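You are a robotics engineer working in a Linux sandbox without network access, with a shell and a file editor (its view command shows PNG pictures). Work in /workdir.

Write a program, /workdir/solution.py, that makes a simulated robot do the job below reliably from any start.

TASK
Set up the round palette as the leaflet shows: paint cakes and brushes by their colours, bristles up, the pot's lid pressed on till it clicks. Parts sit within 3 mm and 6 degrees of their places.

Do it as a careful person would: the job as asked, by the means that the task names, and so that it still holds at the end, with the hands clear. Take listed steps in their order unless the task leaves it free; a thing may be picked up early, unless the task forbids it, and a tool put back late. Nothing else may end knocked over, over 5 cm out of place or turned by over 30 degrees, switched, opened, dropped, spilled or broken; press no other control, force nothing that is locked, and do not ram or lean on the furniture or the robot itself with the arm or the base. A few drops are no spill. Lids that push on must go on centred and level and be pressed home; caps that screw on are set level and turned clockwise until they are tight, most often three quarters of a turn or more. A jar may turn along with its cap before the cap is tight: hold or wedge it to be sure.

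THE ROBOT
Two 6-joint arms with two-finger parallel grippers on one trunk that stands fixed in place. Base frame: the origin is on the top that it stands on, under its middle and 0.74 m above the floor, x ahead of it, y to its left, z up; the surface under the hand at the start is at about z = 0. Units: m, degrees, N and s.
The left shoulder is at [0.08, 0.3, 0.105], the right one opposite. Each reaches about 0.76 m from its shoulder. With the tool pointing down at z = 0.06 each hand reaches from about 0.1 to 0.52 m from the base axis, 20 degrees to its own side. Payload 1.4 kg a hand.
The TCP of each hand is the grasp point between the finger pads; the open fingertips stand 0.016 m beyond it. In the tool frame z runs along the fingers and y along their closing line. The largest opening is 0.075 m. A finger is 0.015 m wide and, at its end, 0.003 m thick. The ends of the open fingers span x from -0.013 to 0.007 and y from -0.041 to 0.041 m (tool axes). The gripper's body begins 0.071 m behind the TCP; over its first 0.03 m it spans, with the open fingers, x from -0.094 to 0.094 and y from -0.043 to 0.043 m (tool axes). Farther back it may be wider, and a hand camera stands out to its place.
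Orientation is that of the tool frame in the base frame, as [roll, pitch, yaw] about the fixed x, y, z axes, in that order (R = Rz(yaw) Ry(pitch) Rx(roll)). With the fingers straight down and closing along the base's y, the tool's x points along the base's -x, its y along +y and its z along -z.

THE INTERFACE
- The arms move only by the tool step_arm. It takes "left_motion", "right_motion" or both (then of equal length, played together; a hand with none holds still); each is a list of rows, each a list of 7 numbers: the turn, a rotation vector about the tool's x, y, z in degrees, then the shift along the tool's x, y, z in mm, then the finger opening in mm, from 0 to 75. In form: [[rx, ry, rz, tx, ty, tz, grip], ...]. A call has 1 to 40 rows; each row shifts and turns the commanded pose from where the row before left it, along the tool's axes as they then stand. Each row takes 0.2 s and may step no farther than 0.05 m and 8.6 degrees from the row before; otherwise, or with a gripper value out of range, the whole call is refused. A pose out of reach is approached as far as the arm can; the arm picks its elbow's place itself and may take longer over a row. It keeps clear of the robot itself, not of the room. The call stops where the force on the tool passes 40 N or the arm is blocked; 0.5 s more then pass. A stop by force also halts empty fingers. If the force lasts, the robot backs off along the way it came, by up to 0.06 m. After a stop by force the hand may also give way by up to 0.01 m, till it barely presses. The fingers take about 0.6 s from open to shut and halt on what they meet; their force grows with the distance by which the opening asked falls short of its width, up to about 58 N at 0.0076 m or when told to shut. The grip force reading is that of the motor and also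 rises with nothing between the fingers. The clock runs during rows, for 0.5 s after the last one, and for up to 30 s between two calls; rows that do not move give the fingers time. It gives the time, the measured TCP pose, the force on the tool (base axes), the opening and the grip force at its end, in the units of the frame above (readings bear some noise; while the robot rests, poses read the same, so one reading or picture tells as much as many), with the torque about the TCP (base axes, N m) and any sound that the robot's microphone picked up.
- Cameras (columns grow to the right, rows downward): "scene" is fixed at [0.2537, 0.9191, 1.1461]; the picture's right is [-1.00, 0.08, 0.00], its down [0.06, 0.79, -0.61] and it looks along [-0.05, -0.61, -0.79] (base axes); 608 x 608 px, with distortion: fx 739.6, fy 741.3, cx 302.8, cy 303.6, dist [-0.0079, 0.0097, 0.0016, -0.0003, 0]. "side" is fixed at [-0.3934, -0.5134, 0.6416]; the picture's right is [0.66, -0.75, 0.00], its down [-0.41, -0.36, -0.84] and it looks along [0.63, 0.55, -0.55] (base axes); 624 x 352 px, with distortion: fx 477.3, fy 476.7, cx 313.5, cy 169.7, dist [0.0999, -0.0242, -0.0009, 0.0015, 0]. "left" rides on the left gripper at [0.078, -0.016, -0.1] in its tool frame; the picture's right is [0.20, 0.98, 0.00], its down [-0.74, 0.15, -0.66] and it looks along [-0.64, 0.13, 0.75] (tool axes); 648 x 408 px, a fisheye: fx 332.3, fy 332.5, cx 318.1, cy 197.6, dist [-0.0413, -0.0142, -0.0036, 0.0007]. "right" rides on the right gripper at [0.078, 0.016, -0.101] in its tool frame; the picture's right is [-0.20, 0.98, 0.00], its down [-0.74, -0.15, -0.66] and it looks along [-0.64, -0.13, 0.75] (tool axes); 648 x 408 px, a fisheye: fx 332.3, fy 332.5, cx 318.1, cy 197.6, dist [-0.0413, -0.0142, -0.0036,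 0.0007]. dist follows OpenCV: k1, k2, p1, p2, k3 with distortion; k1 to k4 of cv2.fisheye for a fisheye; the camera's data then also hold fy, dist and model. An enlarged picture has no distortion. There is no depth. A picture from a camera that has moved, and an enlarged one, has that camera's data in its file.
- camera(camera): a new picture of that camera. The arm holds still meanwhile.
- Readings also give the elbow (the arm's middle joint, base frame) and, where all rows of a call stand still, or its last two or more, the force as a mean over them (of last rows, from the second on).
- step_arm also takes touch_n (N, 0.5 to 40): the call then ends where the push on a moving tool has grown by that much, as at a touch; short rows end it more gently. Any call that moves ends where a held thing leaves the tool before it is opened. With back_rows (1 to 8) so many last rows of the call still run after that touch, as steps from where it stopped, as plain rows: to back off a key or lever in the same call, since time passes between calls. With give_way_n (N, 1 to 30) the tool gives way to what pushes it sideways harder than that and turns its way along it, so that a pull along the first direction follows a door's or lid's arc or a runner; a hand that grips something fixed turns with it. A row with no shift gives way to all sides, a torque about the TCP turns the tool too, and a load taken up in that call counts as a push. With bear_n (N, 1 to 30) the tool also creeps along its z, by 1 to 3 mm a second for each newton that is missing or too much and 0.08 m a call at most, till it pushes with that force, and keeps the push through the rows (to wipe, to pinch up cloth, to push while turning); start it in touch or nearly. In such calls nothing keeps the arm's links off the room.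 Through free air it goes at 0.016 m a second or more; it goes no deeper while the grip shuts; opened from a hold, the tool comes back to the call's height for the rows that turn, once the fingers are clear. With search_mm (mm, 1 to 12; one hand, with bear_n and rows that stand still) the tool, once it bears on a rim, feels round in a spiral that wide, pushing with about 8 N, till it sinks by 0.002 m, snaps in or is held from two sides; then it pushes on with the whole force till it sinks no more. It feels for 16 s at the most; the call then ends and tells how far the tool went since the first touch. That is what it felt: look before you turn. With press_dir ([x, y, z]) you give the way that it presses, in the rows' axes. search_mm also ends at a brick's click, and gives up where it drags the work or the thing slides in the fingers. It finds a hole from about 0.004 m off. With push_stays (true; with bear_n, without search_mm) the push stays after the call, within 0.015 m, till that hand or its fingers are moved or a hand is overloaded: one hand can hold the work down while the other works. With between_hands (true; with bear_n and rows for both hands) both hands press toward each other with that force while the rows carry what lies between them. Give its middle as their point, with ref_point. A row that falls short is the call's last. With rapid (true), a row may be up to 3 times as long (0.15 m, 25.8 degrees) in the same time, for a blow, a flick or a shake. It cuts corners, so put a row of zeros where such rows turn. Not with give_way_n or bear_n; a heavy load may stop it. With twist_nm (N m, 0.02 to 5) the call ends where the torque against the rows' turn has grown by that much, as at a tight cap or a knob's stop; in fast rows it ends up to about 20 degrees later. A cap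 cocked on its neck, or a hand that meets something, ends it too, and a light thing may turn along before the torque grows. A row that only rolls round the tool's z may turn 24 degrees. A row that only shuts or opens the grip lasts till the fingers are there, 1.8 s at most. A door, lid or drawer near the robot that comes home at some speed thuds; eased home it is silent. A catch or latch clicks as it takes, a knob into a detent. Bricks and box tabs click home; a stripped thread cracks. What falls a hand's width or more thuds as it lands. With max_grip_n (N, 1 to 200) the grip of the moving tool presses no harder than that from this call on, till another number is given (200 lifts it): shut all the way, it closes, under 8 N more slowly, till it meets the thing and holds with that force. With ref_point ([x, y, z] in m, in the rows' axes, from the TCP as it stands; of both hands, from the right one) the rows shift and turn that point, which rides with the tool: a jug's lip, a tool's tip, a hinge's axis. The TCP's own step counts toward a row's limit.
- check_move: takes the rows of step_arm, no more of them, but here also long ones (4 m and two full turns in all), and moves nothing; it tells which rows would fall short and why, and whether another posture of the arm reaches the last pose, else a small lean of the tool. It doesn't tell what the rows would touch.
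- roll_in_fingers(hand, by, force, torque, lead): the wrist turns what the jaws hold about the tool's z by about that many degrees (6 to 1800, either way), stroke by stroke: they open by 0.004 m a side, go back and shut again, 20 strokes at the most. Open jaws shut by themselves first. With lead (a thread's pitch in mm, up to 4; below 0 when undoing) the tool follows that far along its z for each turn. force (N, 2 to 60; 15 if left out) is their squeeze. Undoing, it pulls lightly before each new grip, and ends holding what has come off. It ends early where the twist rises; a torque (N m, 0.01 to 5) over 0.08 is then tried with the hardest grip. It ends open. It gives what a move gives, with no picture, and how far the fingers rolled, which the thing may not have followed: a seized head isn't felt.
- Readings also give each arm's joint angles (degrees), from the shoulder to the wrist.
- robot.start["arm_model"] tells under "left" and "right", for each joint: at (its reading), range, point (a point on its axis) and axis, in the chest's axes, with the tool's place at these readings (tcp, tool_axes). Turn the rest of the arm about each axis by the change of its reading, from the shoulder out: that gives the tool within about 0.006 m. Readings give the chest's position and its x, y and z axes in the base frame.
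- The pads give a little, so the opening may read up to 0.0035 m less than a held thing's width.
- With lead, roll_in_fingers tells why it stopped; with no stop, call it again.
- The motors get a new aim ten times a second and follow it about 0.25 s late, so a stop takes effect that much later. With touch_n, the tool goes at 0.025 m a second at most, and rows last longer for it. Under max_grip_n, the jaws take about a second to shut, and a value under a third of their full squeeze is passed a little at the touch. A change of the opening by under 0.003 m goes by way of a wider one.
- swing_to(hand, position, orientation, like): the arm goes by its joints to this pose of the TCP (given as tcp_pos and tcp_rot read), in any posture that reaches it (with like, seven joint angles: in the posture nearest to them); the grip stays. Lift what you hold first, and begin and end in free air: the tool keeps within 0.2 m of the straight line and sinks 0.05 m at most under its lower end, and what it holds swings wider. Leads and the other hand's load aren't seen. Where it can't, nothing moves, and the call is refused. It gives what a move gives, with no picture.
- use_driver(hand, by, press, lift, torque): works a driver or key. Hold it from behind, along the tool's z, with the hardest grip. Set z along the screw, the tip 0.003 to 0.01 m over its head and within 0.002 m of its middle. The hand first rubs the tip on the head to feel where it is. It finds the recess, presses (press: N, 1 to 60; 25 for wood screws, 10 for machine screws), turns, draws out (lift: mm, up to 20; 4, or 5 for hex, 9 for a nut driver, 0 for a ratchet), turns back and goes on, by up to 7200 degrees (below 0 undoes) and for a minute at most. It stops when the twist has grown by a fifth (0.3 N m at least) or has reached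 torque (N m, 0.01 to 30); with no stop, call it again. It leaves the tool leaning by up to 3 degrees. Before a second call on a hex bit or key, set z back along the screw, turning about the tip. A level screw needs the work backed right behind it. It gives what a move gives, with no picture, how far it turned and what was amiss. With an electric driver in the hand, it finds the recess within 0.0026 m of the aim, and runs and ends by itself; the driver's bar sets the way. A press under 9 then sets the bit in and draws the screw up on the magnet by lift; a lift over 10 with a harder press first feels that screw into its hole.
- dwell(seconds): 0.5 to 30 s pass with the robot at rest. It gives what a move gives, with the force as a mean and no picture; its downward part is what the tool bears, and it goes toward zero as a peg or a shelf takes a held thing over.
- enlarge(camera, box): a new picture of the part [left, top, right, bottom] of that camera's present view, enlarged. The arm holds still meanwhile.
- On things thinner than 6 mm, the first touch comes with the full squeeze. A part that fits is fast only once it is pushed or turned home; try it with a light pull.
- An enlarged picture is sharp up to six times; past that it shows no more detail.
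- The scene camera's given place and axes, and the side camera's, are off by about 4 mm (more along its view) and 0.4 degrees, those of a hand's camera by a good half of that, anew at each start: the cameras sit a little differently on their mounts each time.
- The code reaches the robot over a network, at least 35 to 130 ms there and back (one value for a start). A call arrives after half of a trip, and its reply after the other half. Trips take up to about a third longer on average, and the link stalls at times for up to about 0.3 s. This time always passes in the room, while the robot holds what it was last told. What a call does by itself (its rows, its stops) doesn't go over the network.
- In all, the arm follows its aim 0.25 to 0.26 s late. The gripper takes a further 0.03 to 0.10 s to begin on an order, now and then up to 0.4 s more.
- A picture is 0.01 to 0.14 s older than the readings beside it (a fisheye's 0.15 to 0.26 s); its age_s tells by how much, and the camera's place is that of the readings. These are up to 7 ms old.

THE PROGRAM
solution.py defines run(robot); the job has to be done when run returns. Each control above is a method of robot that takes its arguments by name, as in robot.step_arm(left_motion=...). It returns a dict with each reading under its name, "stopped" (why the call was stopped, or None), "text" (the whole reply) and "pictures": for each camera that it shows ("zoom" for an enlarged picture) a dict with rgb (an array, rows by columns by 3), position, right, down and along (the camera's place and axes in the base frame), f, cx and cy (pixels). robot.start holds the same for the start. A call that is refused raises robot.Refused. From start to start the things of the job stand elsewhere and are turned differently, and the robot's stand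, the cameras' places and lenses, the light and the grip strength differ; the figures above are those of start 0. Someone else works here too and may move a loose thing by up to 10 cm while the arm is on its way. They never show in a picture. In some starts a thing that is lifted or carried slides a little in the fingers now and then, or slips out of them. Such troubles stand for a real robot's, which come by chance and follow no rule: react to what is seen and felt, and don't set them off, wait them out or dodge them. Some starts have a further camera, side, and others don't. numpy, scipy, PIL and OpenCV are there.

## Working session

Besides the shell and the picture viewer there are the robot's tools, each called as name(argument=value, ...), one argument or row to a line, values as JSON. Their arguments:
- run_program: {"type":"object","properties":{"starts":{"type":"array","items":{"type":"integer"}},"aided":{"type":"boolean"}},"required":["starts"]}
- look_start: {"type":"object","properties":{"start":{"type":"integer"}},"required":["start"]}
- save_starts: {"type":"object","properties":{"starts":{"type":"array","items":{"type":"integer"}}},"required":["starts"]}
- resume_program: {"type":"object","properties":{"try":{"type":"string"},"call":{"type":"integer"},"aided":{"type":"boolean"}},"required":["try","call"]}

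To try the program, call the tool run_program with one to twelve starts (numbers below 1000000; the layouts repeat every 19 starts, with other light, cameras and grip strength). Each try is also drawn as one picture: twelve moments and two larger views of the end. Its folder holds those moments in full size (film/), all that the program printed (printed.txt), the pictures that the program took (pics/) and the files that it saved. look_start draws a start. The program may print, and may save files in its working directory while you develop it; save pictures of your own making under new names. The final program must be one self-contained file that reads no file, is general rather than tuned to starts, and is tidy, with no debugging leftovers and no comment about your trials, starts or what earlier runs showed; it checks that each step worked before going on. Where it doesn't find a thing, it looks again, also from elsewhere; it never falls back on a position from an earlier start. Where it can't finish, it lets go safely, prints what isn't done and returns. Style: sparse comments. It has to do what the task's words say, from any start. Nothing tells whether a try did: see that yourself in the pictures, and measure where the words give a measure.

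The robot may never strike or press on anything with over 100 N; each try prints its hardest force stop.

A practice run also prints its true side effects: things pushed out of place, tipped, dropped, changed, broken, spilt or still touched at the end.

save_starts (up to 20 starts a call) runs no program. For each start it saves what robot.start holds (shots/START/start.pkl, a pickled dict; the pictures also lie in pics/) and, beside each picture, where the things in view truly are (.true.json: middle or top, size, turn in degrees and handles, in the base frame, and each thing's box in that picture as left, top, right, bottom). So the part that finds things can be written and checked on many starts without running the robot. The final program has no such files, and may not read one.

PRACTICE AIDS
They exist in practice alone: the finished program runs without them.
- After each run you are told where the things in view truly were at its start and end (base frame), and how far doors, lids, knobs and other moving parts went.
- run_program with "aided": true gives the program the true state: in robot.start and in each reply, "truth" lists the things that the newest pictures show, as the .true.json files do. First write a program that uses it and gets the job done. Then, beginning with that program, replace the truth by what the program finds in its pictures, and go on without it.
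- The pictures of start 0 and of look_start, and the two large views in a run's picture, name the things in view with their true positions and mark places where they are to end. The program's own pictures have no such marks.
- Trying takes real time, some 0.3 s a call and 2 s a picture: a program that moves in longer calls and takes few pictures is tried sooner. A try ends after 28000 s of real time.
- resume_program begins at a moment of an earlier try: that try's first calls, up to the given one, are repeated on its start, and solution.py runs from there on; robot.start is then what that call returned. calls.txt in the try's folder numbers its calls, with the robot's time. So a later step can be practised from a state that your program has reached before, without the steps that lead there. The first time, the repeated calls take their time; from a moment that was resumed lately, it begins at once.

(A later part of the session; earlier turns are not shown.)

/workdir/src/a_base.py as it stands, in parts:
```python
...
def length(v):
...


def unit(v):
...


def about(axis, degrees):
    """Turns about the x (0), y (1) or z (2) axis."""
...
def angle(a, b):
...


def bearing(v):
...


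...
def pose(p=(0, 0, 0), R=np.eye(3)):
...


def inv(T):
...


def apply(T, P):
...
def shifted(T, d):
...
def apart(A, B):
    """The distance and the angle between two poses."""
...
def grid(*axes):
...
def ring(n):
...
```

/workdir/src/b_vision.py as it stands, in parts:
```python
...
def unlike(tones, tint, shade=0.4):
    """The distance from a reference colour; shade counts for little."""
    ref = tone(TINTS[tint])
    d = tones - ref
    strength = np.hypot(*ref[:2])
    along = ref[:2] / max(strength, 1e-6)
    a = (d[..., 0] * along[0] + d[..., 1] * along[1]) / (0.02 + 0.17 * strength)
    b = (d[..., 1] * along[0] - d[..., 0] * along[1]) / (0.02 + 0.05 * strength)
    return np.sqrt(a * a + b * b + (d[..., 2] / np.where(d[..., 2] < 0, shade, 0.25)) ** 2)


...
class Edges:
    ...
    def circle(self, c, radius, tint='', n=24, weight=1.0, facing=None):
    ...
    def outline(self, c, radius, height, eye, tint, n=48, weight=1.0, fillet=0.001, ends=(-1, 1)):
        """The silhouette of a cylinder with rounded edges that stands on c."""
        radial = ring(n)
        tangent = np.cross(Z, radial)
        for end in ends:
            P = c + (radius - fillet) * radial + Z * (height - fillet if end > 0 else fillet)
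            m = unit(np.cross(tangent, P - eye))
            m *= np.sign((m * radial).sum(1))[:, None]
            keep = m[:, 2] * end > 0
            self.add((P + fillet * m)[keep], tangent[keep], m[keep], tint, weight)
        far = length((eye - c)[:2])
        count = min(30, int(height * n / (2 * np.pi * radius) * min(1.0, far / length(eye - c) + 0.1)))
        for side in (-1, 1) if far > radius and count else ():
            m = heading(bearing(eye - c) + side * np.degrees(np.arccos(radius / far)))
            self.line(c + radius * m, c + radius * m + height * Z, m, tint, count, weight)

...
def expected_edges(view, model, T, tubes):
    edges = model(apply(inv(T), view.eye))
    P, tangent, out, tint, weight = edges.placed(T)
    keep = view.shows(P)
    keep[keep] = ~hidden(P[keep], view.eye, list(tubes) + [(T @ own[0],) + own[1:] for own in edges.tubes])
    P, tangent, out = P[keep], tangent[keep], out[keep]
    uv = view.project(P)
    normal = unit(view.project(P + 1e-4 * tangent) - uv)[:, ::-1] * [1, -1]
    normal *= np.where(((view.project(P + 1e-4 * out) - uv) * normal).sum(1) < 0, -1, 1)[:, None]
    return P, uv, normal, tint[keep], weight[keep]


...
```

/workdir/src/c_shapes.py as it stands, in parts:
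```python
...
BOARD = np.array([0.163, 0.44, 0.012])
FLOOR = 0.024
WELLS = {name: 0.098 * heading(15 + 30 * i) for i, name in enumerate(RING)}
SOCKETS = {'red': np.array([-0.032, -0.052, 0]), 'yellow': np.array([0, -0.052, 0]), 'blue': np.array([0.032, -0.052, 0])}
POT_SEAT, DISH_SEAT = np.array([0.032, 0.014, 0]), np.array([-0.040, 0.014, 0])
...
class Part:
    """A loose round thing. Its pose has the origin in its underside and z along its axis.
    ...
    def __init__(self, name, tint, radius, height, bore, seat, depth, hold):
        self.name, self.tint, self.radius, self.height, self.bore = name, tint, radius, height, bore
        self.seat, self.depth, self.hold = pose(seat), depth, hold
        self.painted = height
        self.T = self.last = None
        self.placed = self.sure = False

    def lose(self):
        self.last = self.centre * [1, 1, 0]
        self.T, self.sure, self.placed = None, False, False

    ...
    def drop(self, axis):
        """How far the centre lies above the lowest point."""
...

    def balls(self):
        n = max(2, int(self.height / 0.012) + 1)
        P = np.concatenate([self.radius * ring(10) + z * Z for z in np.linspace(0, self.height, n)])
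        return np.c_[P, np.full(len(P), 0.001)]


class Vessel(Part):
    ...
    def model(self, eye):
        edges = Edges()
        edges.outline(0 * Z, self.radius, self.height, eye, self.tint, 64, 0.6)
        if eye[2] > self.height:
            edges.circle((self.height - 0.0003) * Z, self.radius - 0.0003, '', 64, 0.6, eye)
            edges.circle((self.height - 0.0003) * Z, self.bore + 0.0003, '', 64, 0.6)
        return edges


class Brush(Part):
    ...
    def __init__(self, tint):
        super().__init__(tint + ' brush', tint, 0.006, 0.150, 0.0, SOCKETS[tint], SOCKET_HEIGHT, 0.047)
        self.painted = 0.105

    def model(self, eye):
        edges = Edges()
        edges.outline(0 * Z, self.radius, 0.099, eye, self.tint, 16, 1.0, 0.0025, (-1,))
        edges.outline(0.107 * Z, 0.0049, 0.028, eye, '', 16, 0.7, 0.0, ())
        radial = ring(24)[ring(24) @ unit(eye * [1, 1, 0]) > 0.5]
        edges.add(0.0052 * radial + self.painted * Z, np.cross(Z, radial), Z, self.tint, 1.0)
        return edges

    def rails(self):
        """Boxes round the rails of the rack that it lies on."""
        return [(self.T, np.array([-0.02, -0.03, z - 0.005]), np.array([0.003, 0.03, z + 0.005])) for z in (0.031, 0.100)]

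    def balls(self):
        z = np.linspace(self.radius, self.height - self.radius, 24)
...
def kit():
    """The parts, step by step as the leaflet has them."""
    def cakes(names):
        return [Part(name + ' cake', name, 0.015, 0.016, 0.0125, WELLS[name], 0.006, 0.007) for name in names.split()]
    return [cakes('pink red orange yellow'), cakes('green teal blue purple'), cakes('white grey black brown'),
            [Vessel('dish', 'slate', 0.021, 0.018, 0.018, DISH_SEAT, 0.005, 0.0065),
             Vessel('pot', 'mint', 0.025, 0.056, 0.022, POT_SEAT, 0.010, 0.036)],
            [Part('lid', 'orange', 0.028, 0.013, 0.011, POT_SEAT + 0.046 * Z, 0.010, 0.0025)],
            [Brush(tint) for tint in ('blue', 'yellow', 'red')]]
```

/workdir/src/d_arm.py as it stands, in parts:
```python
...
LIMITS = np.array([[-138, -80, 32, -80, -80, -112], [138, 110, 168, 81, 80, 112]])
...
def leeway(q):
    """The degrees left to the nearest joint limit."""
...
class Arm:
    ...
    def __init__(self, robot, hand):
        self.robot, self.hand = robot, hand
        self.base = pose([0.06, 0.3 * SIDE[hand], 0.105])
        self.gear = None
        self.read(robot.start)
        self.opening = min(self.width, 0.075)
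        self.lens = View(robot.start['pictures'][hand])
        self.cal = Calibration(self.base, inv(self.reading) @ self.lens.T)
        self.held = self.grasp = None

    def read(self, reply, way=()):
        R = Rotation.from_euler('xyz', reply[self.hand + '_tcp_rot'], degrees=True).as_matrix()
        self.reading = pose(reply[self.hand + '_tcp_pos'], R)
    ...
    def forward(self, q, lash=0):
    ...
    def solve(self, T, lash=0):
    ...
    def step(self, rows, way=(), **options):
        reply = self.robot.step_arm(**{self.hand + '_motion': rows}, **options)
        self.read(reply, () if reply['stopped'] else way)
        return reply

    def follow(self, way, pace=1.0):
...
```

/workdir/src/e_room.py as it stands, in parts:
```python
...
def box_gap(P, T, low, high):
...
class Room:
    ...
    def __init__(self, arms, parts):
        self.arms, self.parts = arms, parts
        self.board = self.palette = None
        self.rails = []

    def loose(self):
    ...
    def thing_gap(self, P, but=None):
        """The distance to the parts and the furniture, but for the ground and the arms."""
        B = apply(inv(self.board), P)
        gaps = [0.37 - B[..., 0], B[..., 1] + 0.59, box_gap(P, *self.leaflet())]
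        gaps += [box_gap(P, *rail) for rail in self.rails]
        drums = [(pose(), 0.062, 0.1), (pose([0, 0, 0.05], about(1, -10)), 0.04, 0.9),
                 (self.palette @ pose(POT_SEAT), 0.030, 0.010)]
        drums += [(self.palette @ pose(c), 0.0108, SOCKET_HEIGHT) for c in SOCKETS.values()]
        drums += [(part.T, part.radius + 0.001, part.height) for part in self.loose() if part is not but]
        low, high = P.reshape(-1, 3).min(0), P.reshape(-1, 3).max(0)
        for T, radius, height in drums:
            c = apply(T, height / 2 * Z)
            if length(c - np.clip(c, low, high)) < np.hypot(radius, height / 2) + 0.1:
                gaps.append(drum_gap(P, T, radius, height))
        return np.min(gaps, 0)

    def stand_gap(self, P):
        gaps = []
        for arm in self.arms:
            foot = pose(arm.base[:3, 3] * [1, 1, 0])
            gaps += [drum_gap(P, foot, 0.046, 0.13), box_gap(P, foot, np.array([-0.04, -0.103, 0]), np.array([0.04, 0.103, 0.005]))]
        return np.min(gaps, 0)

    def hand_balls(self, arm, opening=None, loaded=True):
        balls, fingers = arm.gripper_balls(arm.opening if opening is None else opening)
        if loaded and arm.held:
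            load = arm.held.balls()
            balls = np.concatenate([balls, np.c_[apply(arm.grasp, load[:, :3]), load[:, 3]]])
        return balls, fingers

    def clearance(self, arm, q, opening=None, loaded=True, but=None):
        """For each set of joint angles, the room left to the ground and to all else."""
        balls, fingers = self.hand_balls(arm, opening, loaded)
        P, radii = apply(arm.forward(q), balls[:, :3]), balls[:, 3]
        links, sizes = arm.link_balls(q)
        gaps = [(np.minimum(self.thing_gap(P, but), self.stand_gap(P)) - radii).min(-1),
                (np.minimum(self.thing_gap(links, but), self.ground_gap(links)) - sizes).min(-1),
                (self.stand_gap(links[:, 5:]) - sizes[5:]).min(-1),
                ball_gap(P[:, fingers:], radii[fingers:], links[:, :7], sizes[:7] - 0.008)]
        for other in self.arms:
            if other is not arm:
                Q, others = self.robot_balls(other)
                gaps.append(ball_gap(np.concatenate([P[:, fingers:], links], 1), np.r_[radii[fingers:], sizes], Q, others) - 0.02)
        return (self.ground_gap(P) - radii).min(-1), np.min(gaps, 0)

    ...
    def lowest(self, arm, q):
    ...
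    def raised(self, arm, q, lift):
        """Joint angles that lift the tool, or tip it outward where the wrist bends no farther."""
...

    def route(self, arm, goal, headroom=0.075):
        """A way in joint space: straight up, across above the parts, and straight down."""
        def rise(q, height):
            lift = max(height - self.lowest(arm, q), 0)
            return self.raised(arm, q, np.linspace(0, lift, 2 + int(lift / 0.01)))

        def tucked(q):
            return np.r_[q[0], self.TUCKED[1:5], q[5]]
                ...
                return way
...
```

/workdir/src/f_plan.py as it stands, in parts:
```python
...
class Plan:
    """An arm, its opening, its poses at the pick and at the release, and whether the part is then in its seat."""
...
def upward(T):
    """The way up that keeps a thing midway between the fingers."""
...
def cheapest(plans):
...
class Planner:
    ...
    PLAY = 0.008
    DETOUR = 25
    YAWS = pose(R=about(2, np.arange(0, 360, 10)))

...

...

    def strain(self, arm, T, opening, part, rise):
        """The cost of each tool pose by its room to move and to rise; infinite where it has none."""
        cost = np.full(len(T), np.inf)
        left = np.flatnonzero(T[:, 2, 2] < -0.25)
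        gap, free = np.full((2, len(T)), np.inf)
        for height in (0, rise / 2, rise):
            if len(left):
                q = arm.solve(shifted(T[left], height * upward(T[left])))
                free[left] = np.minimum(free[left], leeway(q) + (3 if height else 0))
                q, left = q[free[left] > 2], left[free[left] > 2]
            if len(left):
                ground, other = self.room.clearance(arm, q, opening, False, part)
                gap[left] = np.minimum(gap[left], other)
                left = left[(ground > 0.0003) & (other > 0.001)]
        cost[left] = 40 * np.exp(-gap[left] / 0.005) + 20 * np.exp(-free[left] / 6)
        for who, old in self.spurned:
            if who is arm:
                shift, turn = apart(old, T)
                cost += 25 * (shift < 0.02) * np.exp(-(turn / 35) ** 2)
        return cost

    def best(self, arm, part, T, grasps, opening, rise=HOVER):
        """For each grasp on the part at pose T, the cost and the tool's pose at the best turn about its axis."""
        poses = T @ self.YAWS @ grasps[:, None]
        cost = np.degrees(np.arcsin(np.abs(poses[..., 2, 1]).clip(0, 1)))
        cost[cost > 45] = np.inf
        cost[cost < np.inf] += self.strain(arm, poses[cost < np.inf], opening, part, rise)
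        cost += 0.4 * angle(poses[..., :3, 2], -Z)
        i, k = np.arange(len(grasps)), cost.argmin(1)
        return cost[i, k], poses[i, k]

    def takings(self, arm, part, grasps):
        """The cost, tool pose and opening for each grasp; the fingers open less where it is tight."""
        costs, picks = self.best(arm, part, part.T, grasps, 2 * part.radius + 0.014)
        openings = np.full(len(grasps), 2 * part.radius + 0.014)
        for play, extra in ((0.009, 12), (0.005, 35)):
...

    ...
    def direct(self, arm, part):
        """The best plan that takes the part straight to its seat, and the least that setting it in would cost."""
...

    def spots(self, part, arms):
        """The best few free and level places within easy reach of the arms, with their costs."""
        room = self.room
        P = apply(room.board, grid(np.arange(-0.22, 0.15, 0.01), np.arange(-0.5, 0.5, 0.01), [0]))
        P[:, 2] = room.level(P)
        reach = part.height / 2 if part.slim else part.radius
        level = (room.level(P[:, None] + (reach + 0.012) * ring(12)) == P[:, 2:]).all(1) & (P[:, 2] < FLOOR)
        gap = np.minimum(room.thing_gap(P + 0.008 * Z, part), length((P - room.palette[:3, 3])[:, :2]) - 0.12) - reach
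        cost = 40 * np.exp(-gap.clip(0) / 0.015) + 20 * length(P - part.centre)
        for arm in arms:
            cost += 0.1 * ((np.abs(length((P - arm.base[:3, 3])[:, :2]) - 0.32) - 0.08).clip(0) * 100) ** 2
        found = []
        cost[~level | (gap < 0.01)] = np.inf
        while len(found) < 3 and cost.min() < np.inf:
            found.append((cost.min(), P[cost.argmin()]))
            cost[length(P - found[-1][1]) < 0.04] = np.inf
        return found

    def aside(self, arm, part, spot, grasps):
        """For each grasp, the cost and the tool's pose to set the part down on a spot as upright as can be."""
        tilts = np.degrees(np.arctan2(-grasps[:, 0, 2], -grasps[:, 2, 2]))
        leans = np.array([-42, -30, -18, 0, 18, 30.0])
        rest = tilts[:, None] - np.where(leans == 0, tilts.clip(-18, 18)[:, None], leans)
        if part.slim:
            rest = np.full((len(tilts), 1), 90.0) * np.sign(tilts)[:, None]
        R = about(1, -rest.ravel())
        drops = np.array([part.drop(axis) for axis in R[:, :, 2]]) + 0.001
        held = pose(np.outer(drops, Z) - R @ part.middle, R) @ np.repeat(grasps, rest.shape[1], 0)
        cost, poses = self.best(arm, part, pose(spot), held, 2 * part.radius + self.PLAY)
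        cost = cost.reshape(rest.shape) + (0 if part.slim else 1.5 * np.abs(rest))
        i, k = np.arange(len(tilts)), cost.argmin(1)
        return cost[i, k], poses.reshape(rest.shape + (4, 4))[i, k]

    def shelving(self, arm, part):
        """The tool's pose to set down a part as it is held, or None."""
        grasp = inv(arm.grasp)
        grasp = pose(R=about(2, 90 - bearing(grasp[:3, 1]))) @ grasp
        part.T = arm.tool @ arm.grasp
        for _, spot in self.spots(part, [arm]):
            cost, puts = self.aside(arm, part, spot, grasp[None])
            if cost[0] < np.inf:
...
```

View /workdir/v/a.png

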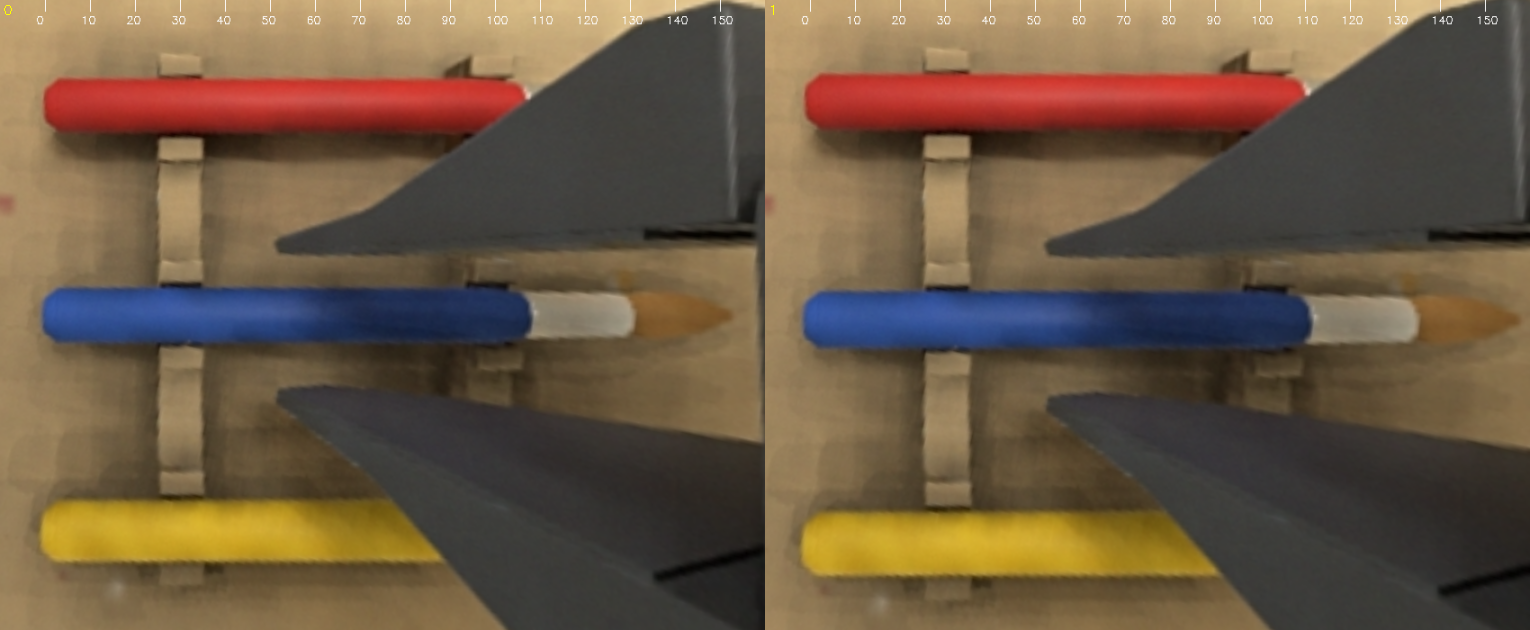

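```bash
cd /workdir && cat > ed.py <<'E'
def sub(path, old, new):
    path='/workdir/src/'+path if '/' not in path else path
    s=open(path).read(); assert s.count(old)==1,(path,old[:70],s.count(old)); open(path,'w').write(s.replace(old,new))
def block(path, start, end, new):
    """replace from start marker up to (not including) end marker; end None = EOF"""
    path='/workdir/src/'+path if '/' not in path else path
    s=open(path).read(); assert s.count(start)==1,(path,start,s.count(start)); a=s.index(start); b=len(s) if end is None else s.index(end,a+1)
    open(path,'w').write(s[:a]+new+s[b:])
E
python3 - <<'E'
from ed import *
# vision
sub('b_vision.py','''    P, tangent, out = P[keep], tangent[keep], out[keep]
''','''    P, tangent, out = P[keep], tangent[keep], out[keep]
    weight = weight[keep] * length(np.cross(tangent, unit(P - view.eye)))
''')
sub('b_vision.py','return P, uv, normal, tint[keep], weight[keep]','return P, uv, normal, tint[keep], weight')
sub('b_vision.py','np.where(d[..., 2] < 0, shade, 0.25)','np.where(d[..., 2] < 0, shade, 0.625 * shade)')
sub('b_vision.py','''        count = min(30, int(height * n / (2 * np.pi * radius) * min(1.0, far / length(eye - c) + 0.1)))
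''','''        count = min(30, int(height * n / (2 * np.pi * radius)))
''')
sub('b_vision.py','if far > radius and count else ()','if far > radius else ()')
# shapes
sub('c_shapes.py','''        self.T = self.last = None
        self.placed = self.sure = False

    def lose(self):
        self.last = self.centre * [1, 1, 0]
''','''        self.T = self.last = self.rack = None
        self.placed = self.sure = self.tumbled = False
        self.ghosts = []

    def lose(self):
        self.last = self.centre
''')
sub('c_shapes.py','''            edges.circle((self.height - 0.0003) * Z, self.radius - 0.0003, '', 64, 0.6, eye)
''','')
sub('c_shapes.py','SOCKET_HEIGHT, 0.047)\n        self.painted = 0.105','SOCKET_HEIGHT, 0.048)\n        self.painted = 0.103')
sub('c_shapes.py','edges.outline(0.107 * Z, 0.0049, 0.028, eye','edges.outline(0.106 * Z, 0.0049, 0.020, eye')
block('c_shapes.py','    def rails(self):','    def balls(self):\n        z =','''    def rails(self):
        """Boxes round the rails of the rack, where it has lain."""
        return [(self.rack, np.array([-0.02, -0.023, z - 0.005]), np.array([0.002, 0.023, z + 0.005])) for z in (0.030, 0.099)]

''')
sub('c_shapes.py',"Part('lid', 'orange', 0.028, 0.013, 0.011, POT_SEAT + 0.046 * Z, 0.010, 0.0025)","Part('lid', 'orange', 0.028, 0.013, 0.016, POT_SEAT + 0.049 * Z, 0.007, 0.0025)")
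sub('c_shapes.py','FLOOR = 0.024\n','FLOOR, RACK = 0.024, 0.022\n')
# arm
sub('d_arm.py','''        self.held = self.grasp = None
''','''        self.held = self.grasp = None
        self.berth = 0.002
        self.balked = False
''')
sub('d_arm.py','''        self.read(reply, () if reply['stopped'] else way)
''','''        self.read(reply, () if reply['stopped'] else way)
        self.balked = "the robot's body" in reply['text']
''')
# room
sub('e_room.py','''        self.rails = []
''','''        self.rng = np.random.default_rng(2)
''')
sub('e_room.py','''        gaps += [box_gap(P, *rail) for rail in self.rails]
''','''        gaps += [box_gap(P, *rail) for part in self.parts if part.rack is not None for rail in part.rails()]
''')
sub('e_room.py','np.array([0.04, 0.103, 0.005])','np.array([0.04, 0.103, 0.012])')
sub('e_room.py','''        gaps = [(np.minimum(self.thing_gap(P, but), self.stand_gap(P)) - radii).min(-1),
''','''        gaps = [(self.thing_gap(P, but) - radii).min(-1), self.own_gap(P, balls) - arm.berth,
''')
sub('e_room.py','''    def hand_balls(''','''    def own_gap(self, P, balls):
        """The room between a hand's balls at P and the stands; the robot keeps its cameras farther off."""
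        return (self.stand_gap(P) - balls[:, 3] - 0.008 * (balls[:, 0] > 0.06)).min(-1)

    def hand_balls(''')
sub('e_room.py','sizes[:7] - 0.008)','sizes[:7] - 0.006)')
block('e_room.py','    def route(self',None,'''    def route(self, arm, goal, headroom=0.075, tries=150):
        """A way in joint space: straight up, across above the parts, and straight down."""
        def rise(q, height):
            lift = max(height - self.lowest(arm, q), 0)
            return self.raised(arm, q, np.linspace(0, lift, 2 + int(lift / 0.01)))

        def stops(a, b, k):
            if k < 10:
                return [a] + [np.r_[q[0], self.TUCKED[1:5], q[5]] for q in (a, b) if k % 2] + [b]
            vias = a + np.sort(self.rng.uniform(size=(1 + k % 2, 1)), 0) * (b - a)
            vias = vias + self.rng.normal(0, [12, 15, 20, 15, 25, 40], vias.shape)
            return [a, *np.clip(vias, *LIMITS), b]
        ends = np.minimum(*self.clearance(arm, np.array([arm.q, goal])))
        for k in range(tries):
            height = headroom + (0, 0.04, 0.08, 0.13, 0.19)[k // 2 % 5]
            up, down = rise(arm.q, height), rise(goal, height)[::-1]
            if k >= 10:
                up, down = up[:self.rng.integers(2, len(up) + 1)], down[-self.rng.integers(2, len(down) + 1):]
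            corners = stops(up[-1], down[0], k)
            across = np.concatenate([np.linspace(a, b, 2 + int(np.abs(b - a).max() / 2.5)) for a, b in zip(corners, corners[1:])])
            if k < 10:
                across = self.raised(arm, across, np.maximum(height - self.lowest(arm, across), 0))
            way = np.concatenate([up, across, down])
            tips = arm.forward(way)[:, :3, 3]
            needed = np.minimum(0.012, np.minimum(ends[0] + 0.1 * length((tips - tips[0])[:, :2]),
                                                  ends[1] + 0.1 * length((tips - tips[-1])[:, :2])) - 0.003)
            if leeway(way).min() > min(-5, leeway(arm.q) - 1) and all(
                    (np.minimum(*self.clearance(arm, way[::n])) > needed[::n]).all() for n in (5, 1)):
                return way
        return None
''')
# planner
sub('f_plan.py','''    DETOUR = 25
''','''    SINK = 0.0035
    DETOUR = 30
''')
block('f_plan.py','    def strain(','    def takings(','''    def strain(self, arm, T, opening, part, rise):
        """The cost of each tool pose by its room to move and to rise; infinite where it has none.

        Fingers that would sink a little into the ground are allowed: they will stay that much higher.
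        """
        cost = np.full(len(T), np.inf)
        left = np.flatnonzero(T[:, 2, 2] < -0.25)
        gap, low, free = np.full((3, len(T)), np.inf)
        for height in (0, rise / 2, rise):
            if len(left):
                q = arm.solve(shifted(T[left], height * upward(T[left])))
                free[left] = np.minimum(free[left], leeway(q) + (3 if height else 0))
                q, left = q[free[left] > 2], left[free[left] > 2]
            if len(left):
                ground, other = self.room.clearance(arm, q, opening, False, part)
                gap[left], low[left] = np.minimum(gap[left], other), np.minimum(low[left], ground)
                left = left[(ground > -self.SINK) & (other > 0.001)]
        cost[left] = 40 * np.exp(-gap[left] / 0.005) + 20 * np.exp(-free[left] / 6) + 8000 * (0.0003 - low[left]).clip(0)
        for who, old in self.spurned:
            if who is arm:
                shift, turn = apart(old, T)
                cost += 25 * (shift < 0.02) * np.exp(-(turn / 35) ** 2)
        return cost

    def best(self, arm, part, T, grasps, opening, rise=HOVER, bias=0.0):
        """For each grasp on the part at pose T, the cost and the tool's pose at the best turn about its axis."""
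        poses = T @ self.YAWS @ grasps[:, None]
        cost = np.degrees(np.arcsin(np.abs(poses[..., 2, 1]).clip(0, 1)))
        cost[cost > 45] = np.inf
        cost[cost < np.inf] += self.strain(arm, poses[cost < np.inf], opening, part, rise)
        cost += 0.4 * angle(poses[..., :3, 2], -Z) + bias
        i, k = np.arange(len(grasps)), cost.argmin(1)
        return cost[i, k], poses[i, k]

''')
block('f_plan.py','    def spots(',None,'''    def spots(self, part, arms):
        """The best few free and level places within easy reach of the arms, with their costs."""
        room = self.room
        P = apply(room.board, grid(np.arange(-0.22, 0.15, 0.01), np.arange(-0.5, 0.5, 0.01), [0]))
        P[:, 2] = room.level(P)
        reach = 0.1 if part.slim else part.radius
        level = (room.level(P[:, None] + (reach + 0.015) * ring(12)) == P[:, 2:]).all(1) & (P[:, 2] < FLOOR)
        gap = np.minimum(room.thing_gap(P + 0.008 * Z, part), length((P - room.palette[:3, 3])[:, :2]) - 0.12) - reach
        cost = 40 * np.exp(-gap.clip(0) / 0.015) + 60 * np.exp(-room.thing_gap(P + 0.14 * Z).clip(0) / 0.05)
        cost += 20 * length(P - part.centre) + sum(30 * (length(P - T[:3, 3]) < 0.04) for _, T in self.spurned)
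        for arm in arms:
            cost += 0.1 * ((np.abs(length((P - arm.base[:3, 3])[:, :2]) - 0.32) - 0.08).clip(0) * 100) ** 2
        cost[~level | (gap < (-0.03 if part.slim else 0.01))] = np.inf
        found = []
        while len(found) < 4 and cost.min() < np.inf:
            found.append((cost.min(), P[cost.argmin()]))
            cost[length(P - found[-1][1]) < 0.05] = np.inf
        return found

    def aside(self, arm, second, part, spot, grasps):
        """For each grasp, the cost and the tool's pose to set the part down on a spot for the second arm.

        A brush is laid with its bristles away from that arm; all else is set as upright as can be.
        """
        tilts = np.degrees(np.arctan2(-grasps[:, 0, 2], -grasps[:, 2, 2]))
        leans = np.array([-42, -30, -18, 0, 18, 30.0])
        rest = tilts[:, None] - np.where(leans == 0, tilts.clip(-18, 18)[:, None], leans)
        if part.slim:
            rest = 90 * np.sign(tilts)[:, None]
        R = about(1, -rest.ravel())
        drops = np.array([part.drop(axis) for axis in R[:, :, 2]]) + 0.001
        lying = pose(np.outer(drops, Z) - R @ part.middle, R)
        bias = 1.5 * np.abs(rest).reshape(-1, 1)
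        if part.slim:
            turned = pose(spot) @ self.YAWS @ lying[:, None]
            free = self.room.thing_gap(apply(turned, part.balls()[:, :3]), part).min(-1) > 0.015
            bias = np.where(free, 0.2 * angle(turned[..., :3, 2], spot - second.base[:3, 3]), np.inf)
        held = lying @ np.repeat(grasps, rest.shape[1], 0)
        cost, poses = self.best(arm, part, pose(spot), held, 2 * part.radius + self.PLAY, bias=bias)
        cost = cost.reshape(rest.shape)
        i, k = np.arange(len(tilts)), cost.argmin(1)
        return cost[i, k], poses.reshape(rest.shape + (4, 4))[i, k]

    def shelving(self, arm, part):
        """The tool's pose to set down a part as it is held, or None."""
        grasp = inv(arm.grasp)
        grasp = pose(R=about(2, 90 - bearing(grasp[:3, 1]))) @ grasp
        plans = []
        for extra, spot in self.spots(part, [arm]):
            cost, puts = self.aside(arm, arm, part, spot, grasp[None])
            plans.append(Plan(extra + cost[0], put=puts[0]))
        return cheapest(plans).put if cheapest(plans).cost < np.inf else None

    def onward(self, arm, part, T, least):
        """What it would cost an arm to seat the part once it has been let go at pose T."""
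        if not part.slim:
            if angle(T[:3, 2], Z) > 50:
                return least + 3 * self.DETOUR
            centre = apply(T, part.middle)
            T = pose([*centre[:2], self.room.level(centre)])
        present, part.T = part.T, T
        cost = self.direct(arm, part)[0].cost
        part.T = present
        return cost

    def detour(self, arm, second, part, hold, least, most):
        """The best plan, if it costs less than most, that leaves the part on a free spot for the second arm."""
        tilts = np.arange(-180, 180, 6.0)
        tilts = tilts[np.abs(np.abs(tilts) - angle(part.T[:3, 2], Z)) < 45]
        grasps = self.grasps(part, tilts, hold)
        taking, picks, openings = self.takings(arm, part, grasps)
        keep = np.argsort(taking + (0 if part.slim else 0.7) * np.abs(tilts))[:6]
        keep = keep[taking[keep] + least < most]
        plan = Plan(most)
        for extra, spot in self.spots(part, {arm, second}) if len(keep) else ():
            if extra + taking[keep].min() + least < plan.cost:
                putting, puts = self.aside(arm, second, part, spot, grasps[keep])
                i = (taking[keep] + putting).argmin()
                k, cost = keep[i], extra + taking[keep[i]] + putting[i]
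                if cost + least < plan.cost:
                    cost += self.onward(second, part, puts[i] @ inv(grasps[k]), least)
                    plan = cheapest([plan, Plan(cost, arm, openings[k], picks[k], puts[i])])
        return plan if plan.arm else Plan()

    def plan(self, part):
        arms = self.room.arms
        plans, seating = zip(*(self.direct(arm, part) for arm in arms))
        best, least = cheapest(plans), min(seating)
        if part.slim:
            holds = [(0, part.hold), (10, 0.08), (10, 0.02)]
        else:
            holds = [(0, None)] if angle(part.T[:3, 2], Z) > 60 else [(0, part.hold), (30, part.height - 0.0045)]
        for extra, hold in holds:
            for arm in sorted(arms, key=lambda arm: length(arm.base[:3, 3] - part.centre)):
                if extra + self.DETOUR + least < best.cost:
                    plan = self.detour(arm, arms[np.argmin(seating)], part, hold, least, best.cost - extra - self.DETOUR)
                    plan.cost += extra + self.DETOUR
                    best = cheapest([best, plan])
        return best
''')
E
(python3 world.py 0 3 4 7 9 > /tmp/o1 2>&1 & python3 world.py 8 15 17 18 > /tmp/o2 2>&1; wait); cat /tmp/o1 /tmp/o2 | sed -E 's/ +/ /g; s/\.([] ])/\1/g; s/\[ /[/g'
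```

```text
0 brown cake [161 257 14] tilt 34 left STAGE [211 479 30] op 44 cost 102 pick tilt 14 put tilt 29 [-13 -9 139 64 3 -13] [81 1 138 48 30 -78] 6.5s
3 black cake [161 348 14] tilt 34 left STAGE [212 478 32] op 44 cost 139 pick tilt 32 put tilt 29 [19 13 128 72 -1 12] [80 0 138 48 30 -78] 3.9s
4 pink cake [154 338 15] tilt 90 left STAGE [220 77 37] op 44 cost 323 pick tilt 26 put tilt 29 [26 3 136 67 9 31] [-80 9 127 50 -30 78] 3.3s
4 teal cake [328 162 20] tilt 0 right op 44 cost 40 pick tilt 23 put tilt 23 [60 48 57 50 -0 -0] [16 5 117 51 -23 -73] 0.7s
4 purple cake [247 285 20] tilt 0 left STAGE [202 87 36] op 44 cost 45 pick tilt 0 put tilt 0 [-13 -8 133 55 -0 37] [-47 1 124 55 0 -77] 1.7s
7 orange cake [163 -308 15] tilt 38 right STAGE [112 -532 32] op 44 cost 168 pick tilt 34 put tilt 29 [-10 13 129 72 -4 -5] [-108 -1 138 47 -30 81] 2.3s
7 purple cake [249 381 8] tilt 0 left op 44 cost 45 pick tilt 23 put tilt 24 [14 -15 140 48 -23 -75] [-50 52 47 56 -0 -0] 0.5s
9 orange cake [160 -182 14] tilt 32 left op 44 cost 40 pick tilt 14 put tilt 17 [-79 47 58 68 -13 -87] [-0 6 121 53 18 -90] 1.1s
8 red cake [149 -319 8] tilt 0 right op 39 cost 37 pick tilt 5 put tilt 5 [-31 -25 149 62 -3 29] [38 22 97 61 6 -92] 0.6s
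8 purple cake [264 265 15] tilt 90 left STAGE [225 84 29] op 44 cost 90 pick tilt 36 put tilt 42 [27 8 136 54 32 -58] [-36 -5 136 35 40 68] 4.0s
8 blue brush [264 -552 28] tilt 90 right op 26 cost 36 pick tilt 24 put tilt 68 [-36 33 89 71 21 -31] [-17 -22 152 5 -59 -41] 0.2s
8 yellow brush [264 -598 28] tilt 90 right op 26 cost 35 pick tilt 24 put tilt 68 [-41 38 80 73 22 -37] [-20 -30 155 14 -61 -46] 0.3s
15 pink cake [163 190 15] tilt 39 right op 44 cost 56 pick tilt 16 put tilt 23 [79 48 57 67 15 87] [4 26 98 59 -24 83] 2.8s
15 purple cake [308 219 20] tilt 0 left STAGE [254 -1 36] op 44 cost 44 pick tilt 0 put tilt 0 [-9 2 123 54 0 -79] [-64 21 99 59 -0 86] 3.0s
15 blue brush [264 -552 28] tilt 90 right op 26 cost 36 pick tilt 24 put tilt 68 [-36 33 89 71 21 -31] [-17 -22 152 5 -59 -41] 0.3s
15 yellow brush [264 -598 28] tilt 90 right op 26 cost 35 pick tilt 24 put tilt 68 [-41 38 80 73 22 -37] [-20 -30 155 14 -61 -46] 0.3s
17 pink cake [162 266 15] tilt 37 left STAGE [221 87 43] op 44 cost 123 pick tilt 17 put tilt 29 [-10 -6 138 65 3 -10] [-79 6 128 51 -30 79] 6.7s
17 red cake [142 -310 8] tilt 0 right op 44 cost 38 pick tilt 17 put tilt 17 [-36 -13 146 64 -7 23] [53 31 87 59 18 -97] 1.0s
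17 purple cake [266 359 14] tilt 34 left op 44 cost 37 pick tilt 3 put tilt 29 [30 -3 130 54 4 -60] [-47 47 57 49 16 29] 0.6s
17 brown cake [133 181 8] tilt 0 right op 44 cost 35 pick tilt 17 put tilt 17 [80 44 65 56 -11 -38] [37 -15 135 42 2 7] 0.4s
18 purple cake [330 319 20] tilt 0 left op 44 cost 45 pick tilt 23 put tilt 24 [-2 -6 131 39 -19 -49] [-50 52 47 56 -0 -0] 0.5s
```

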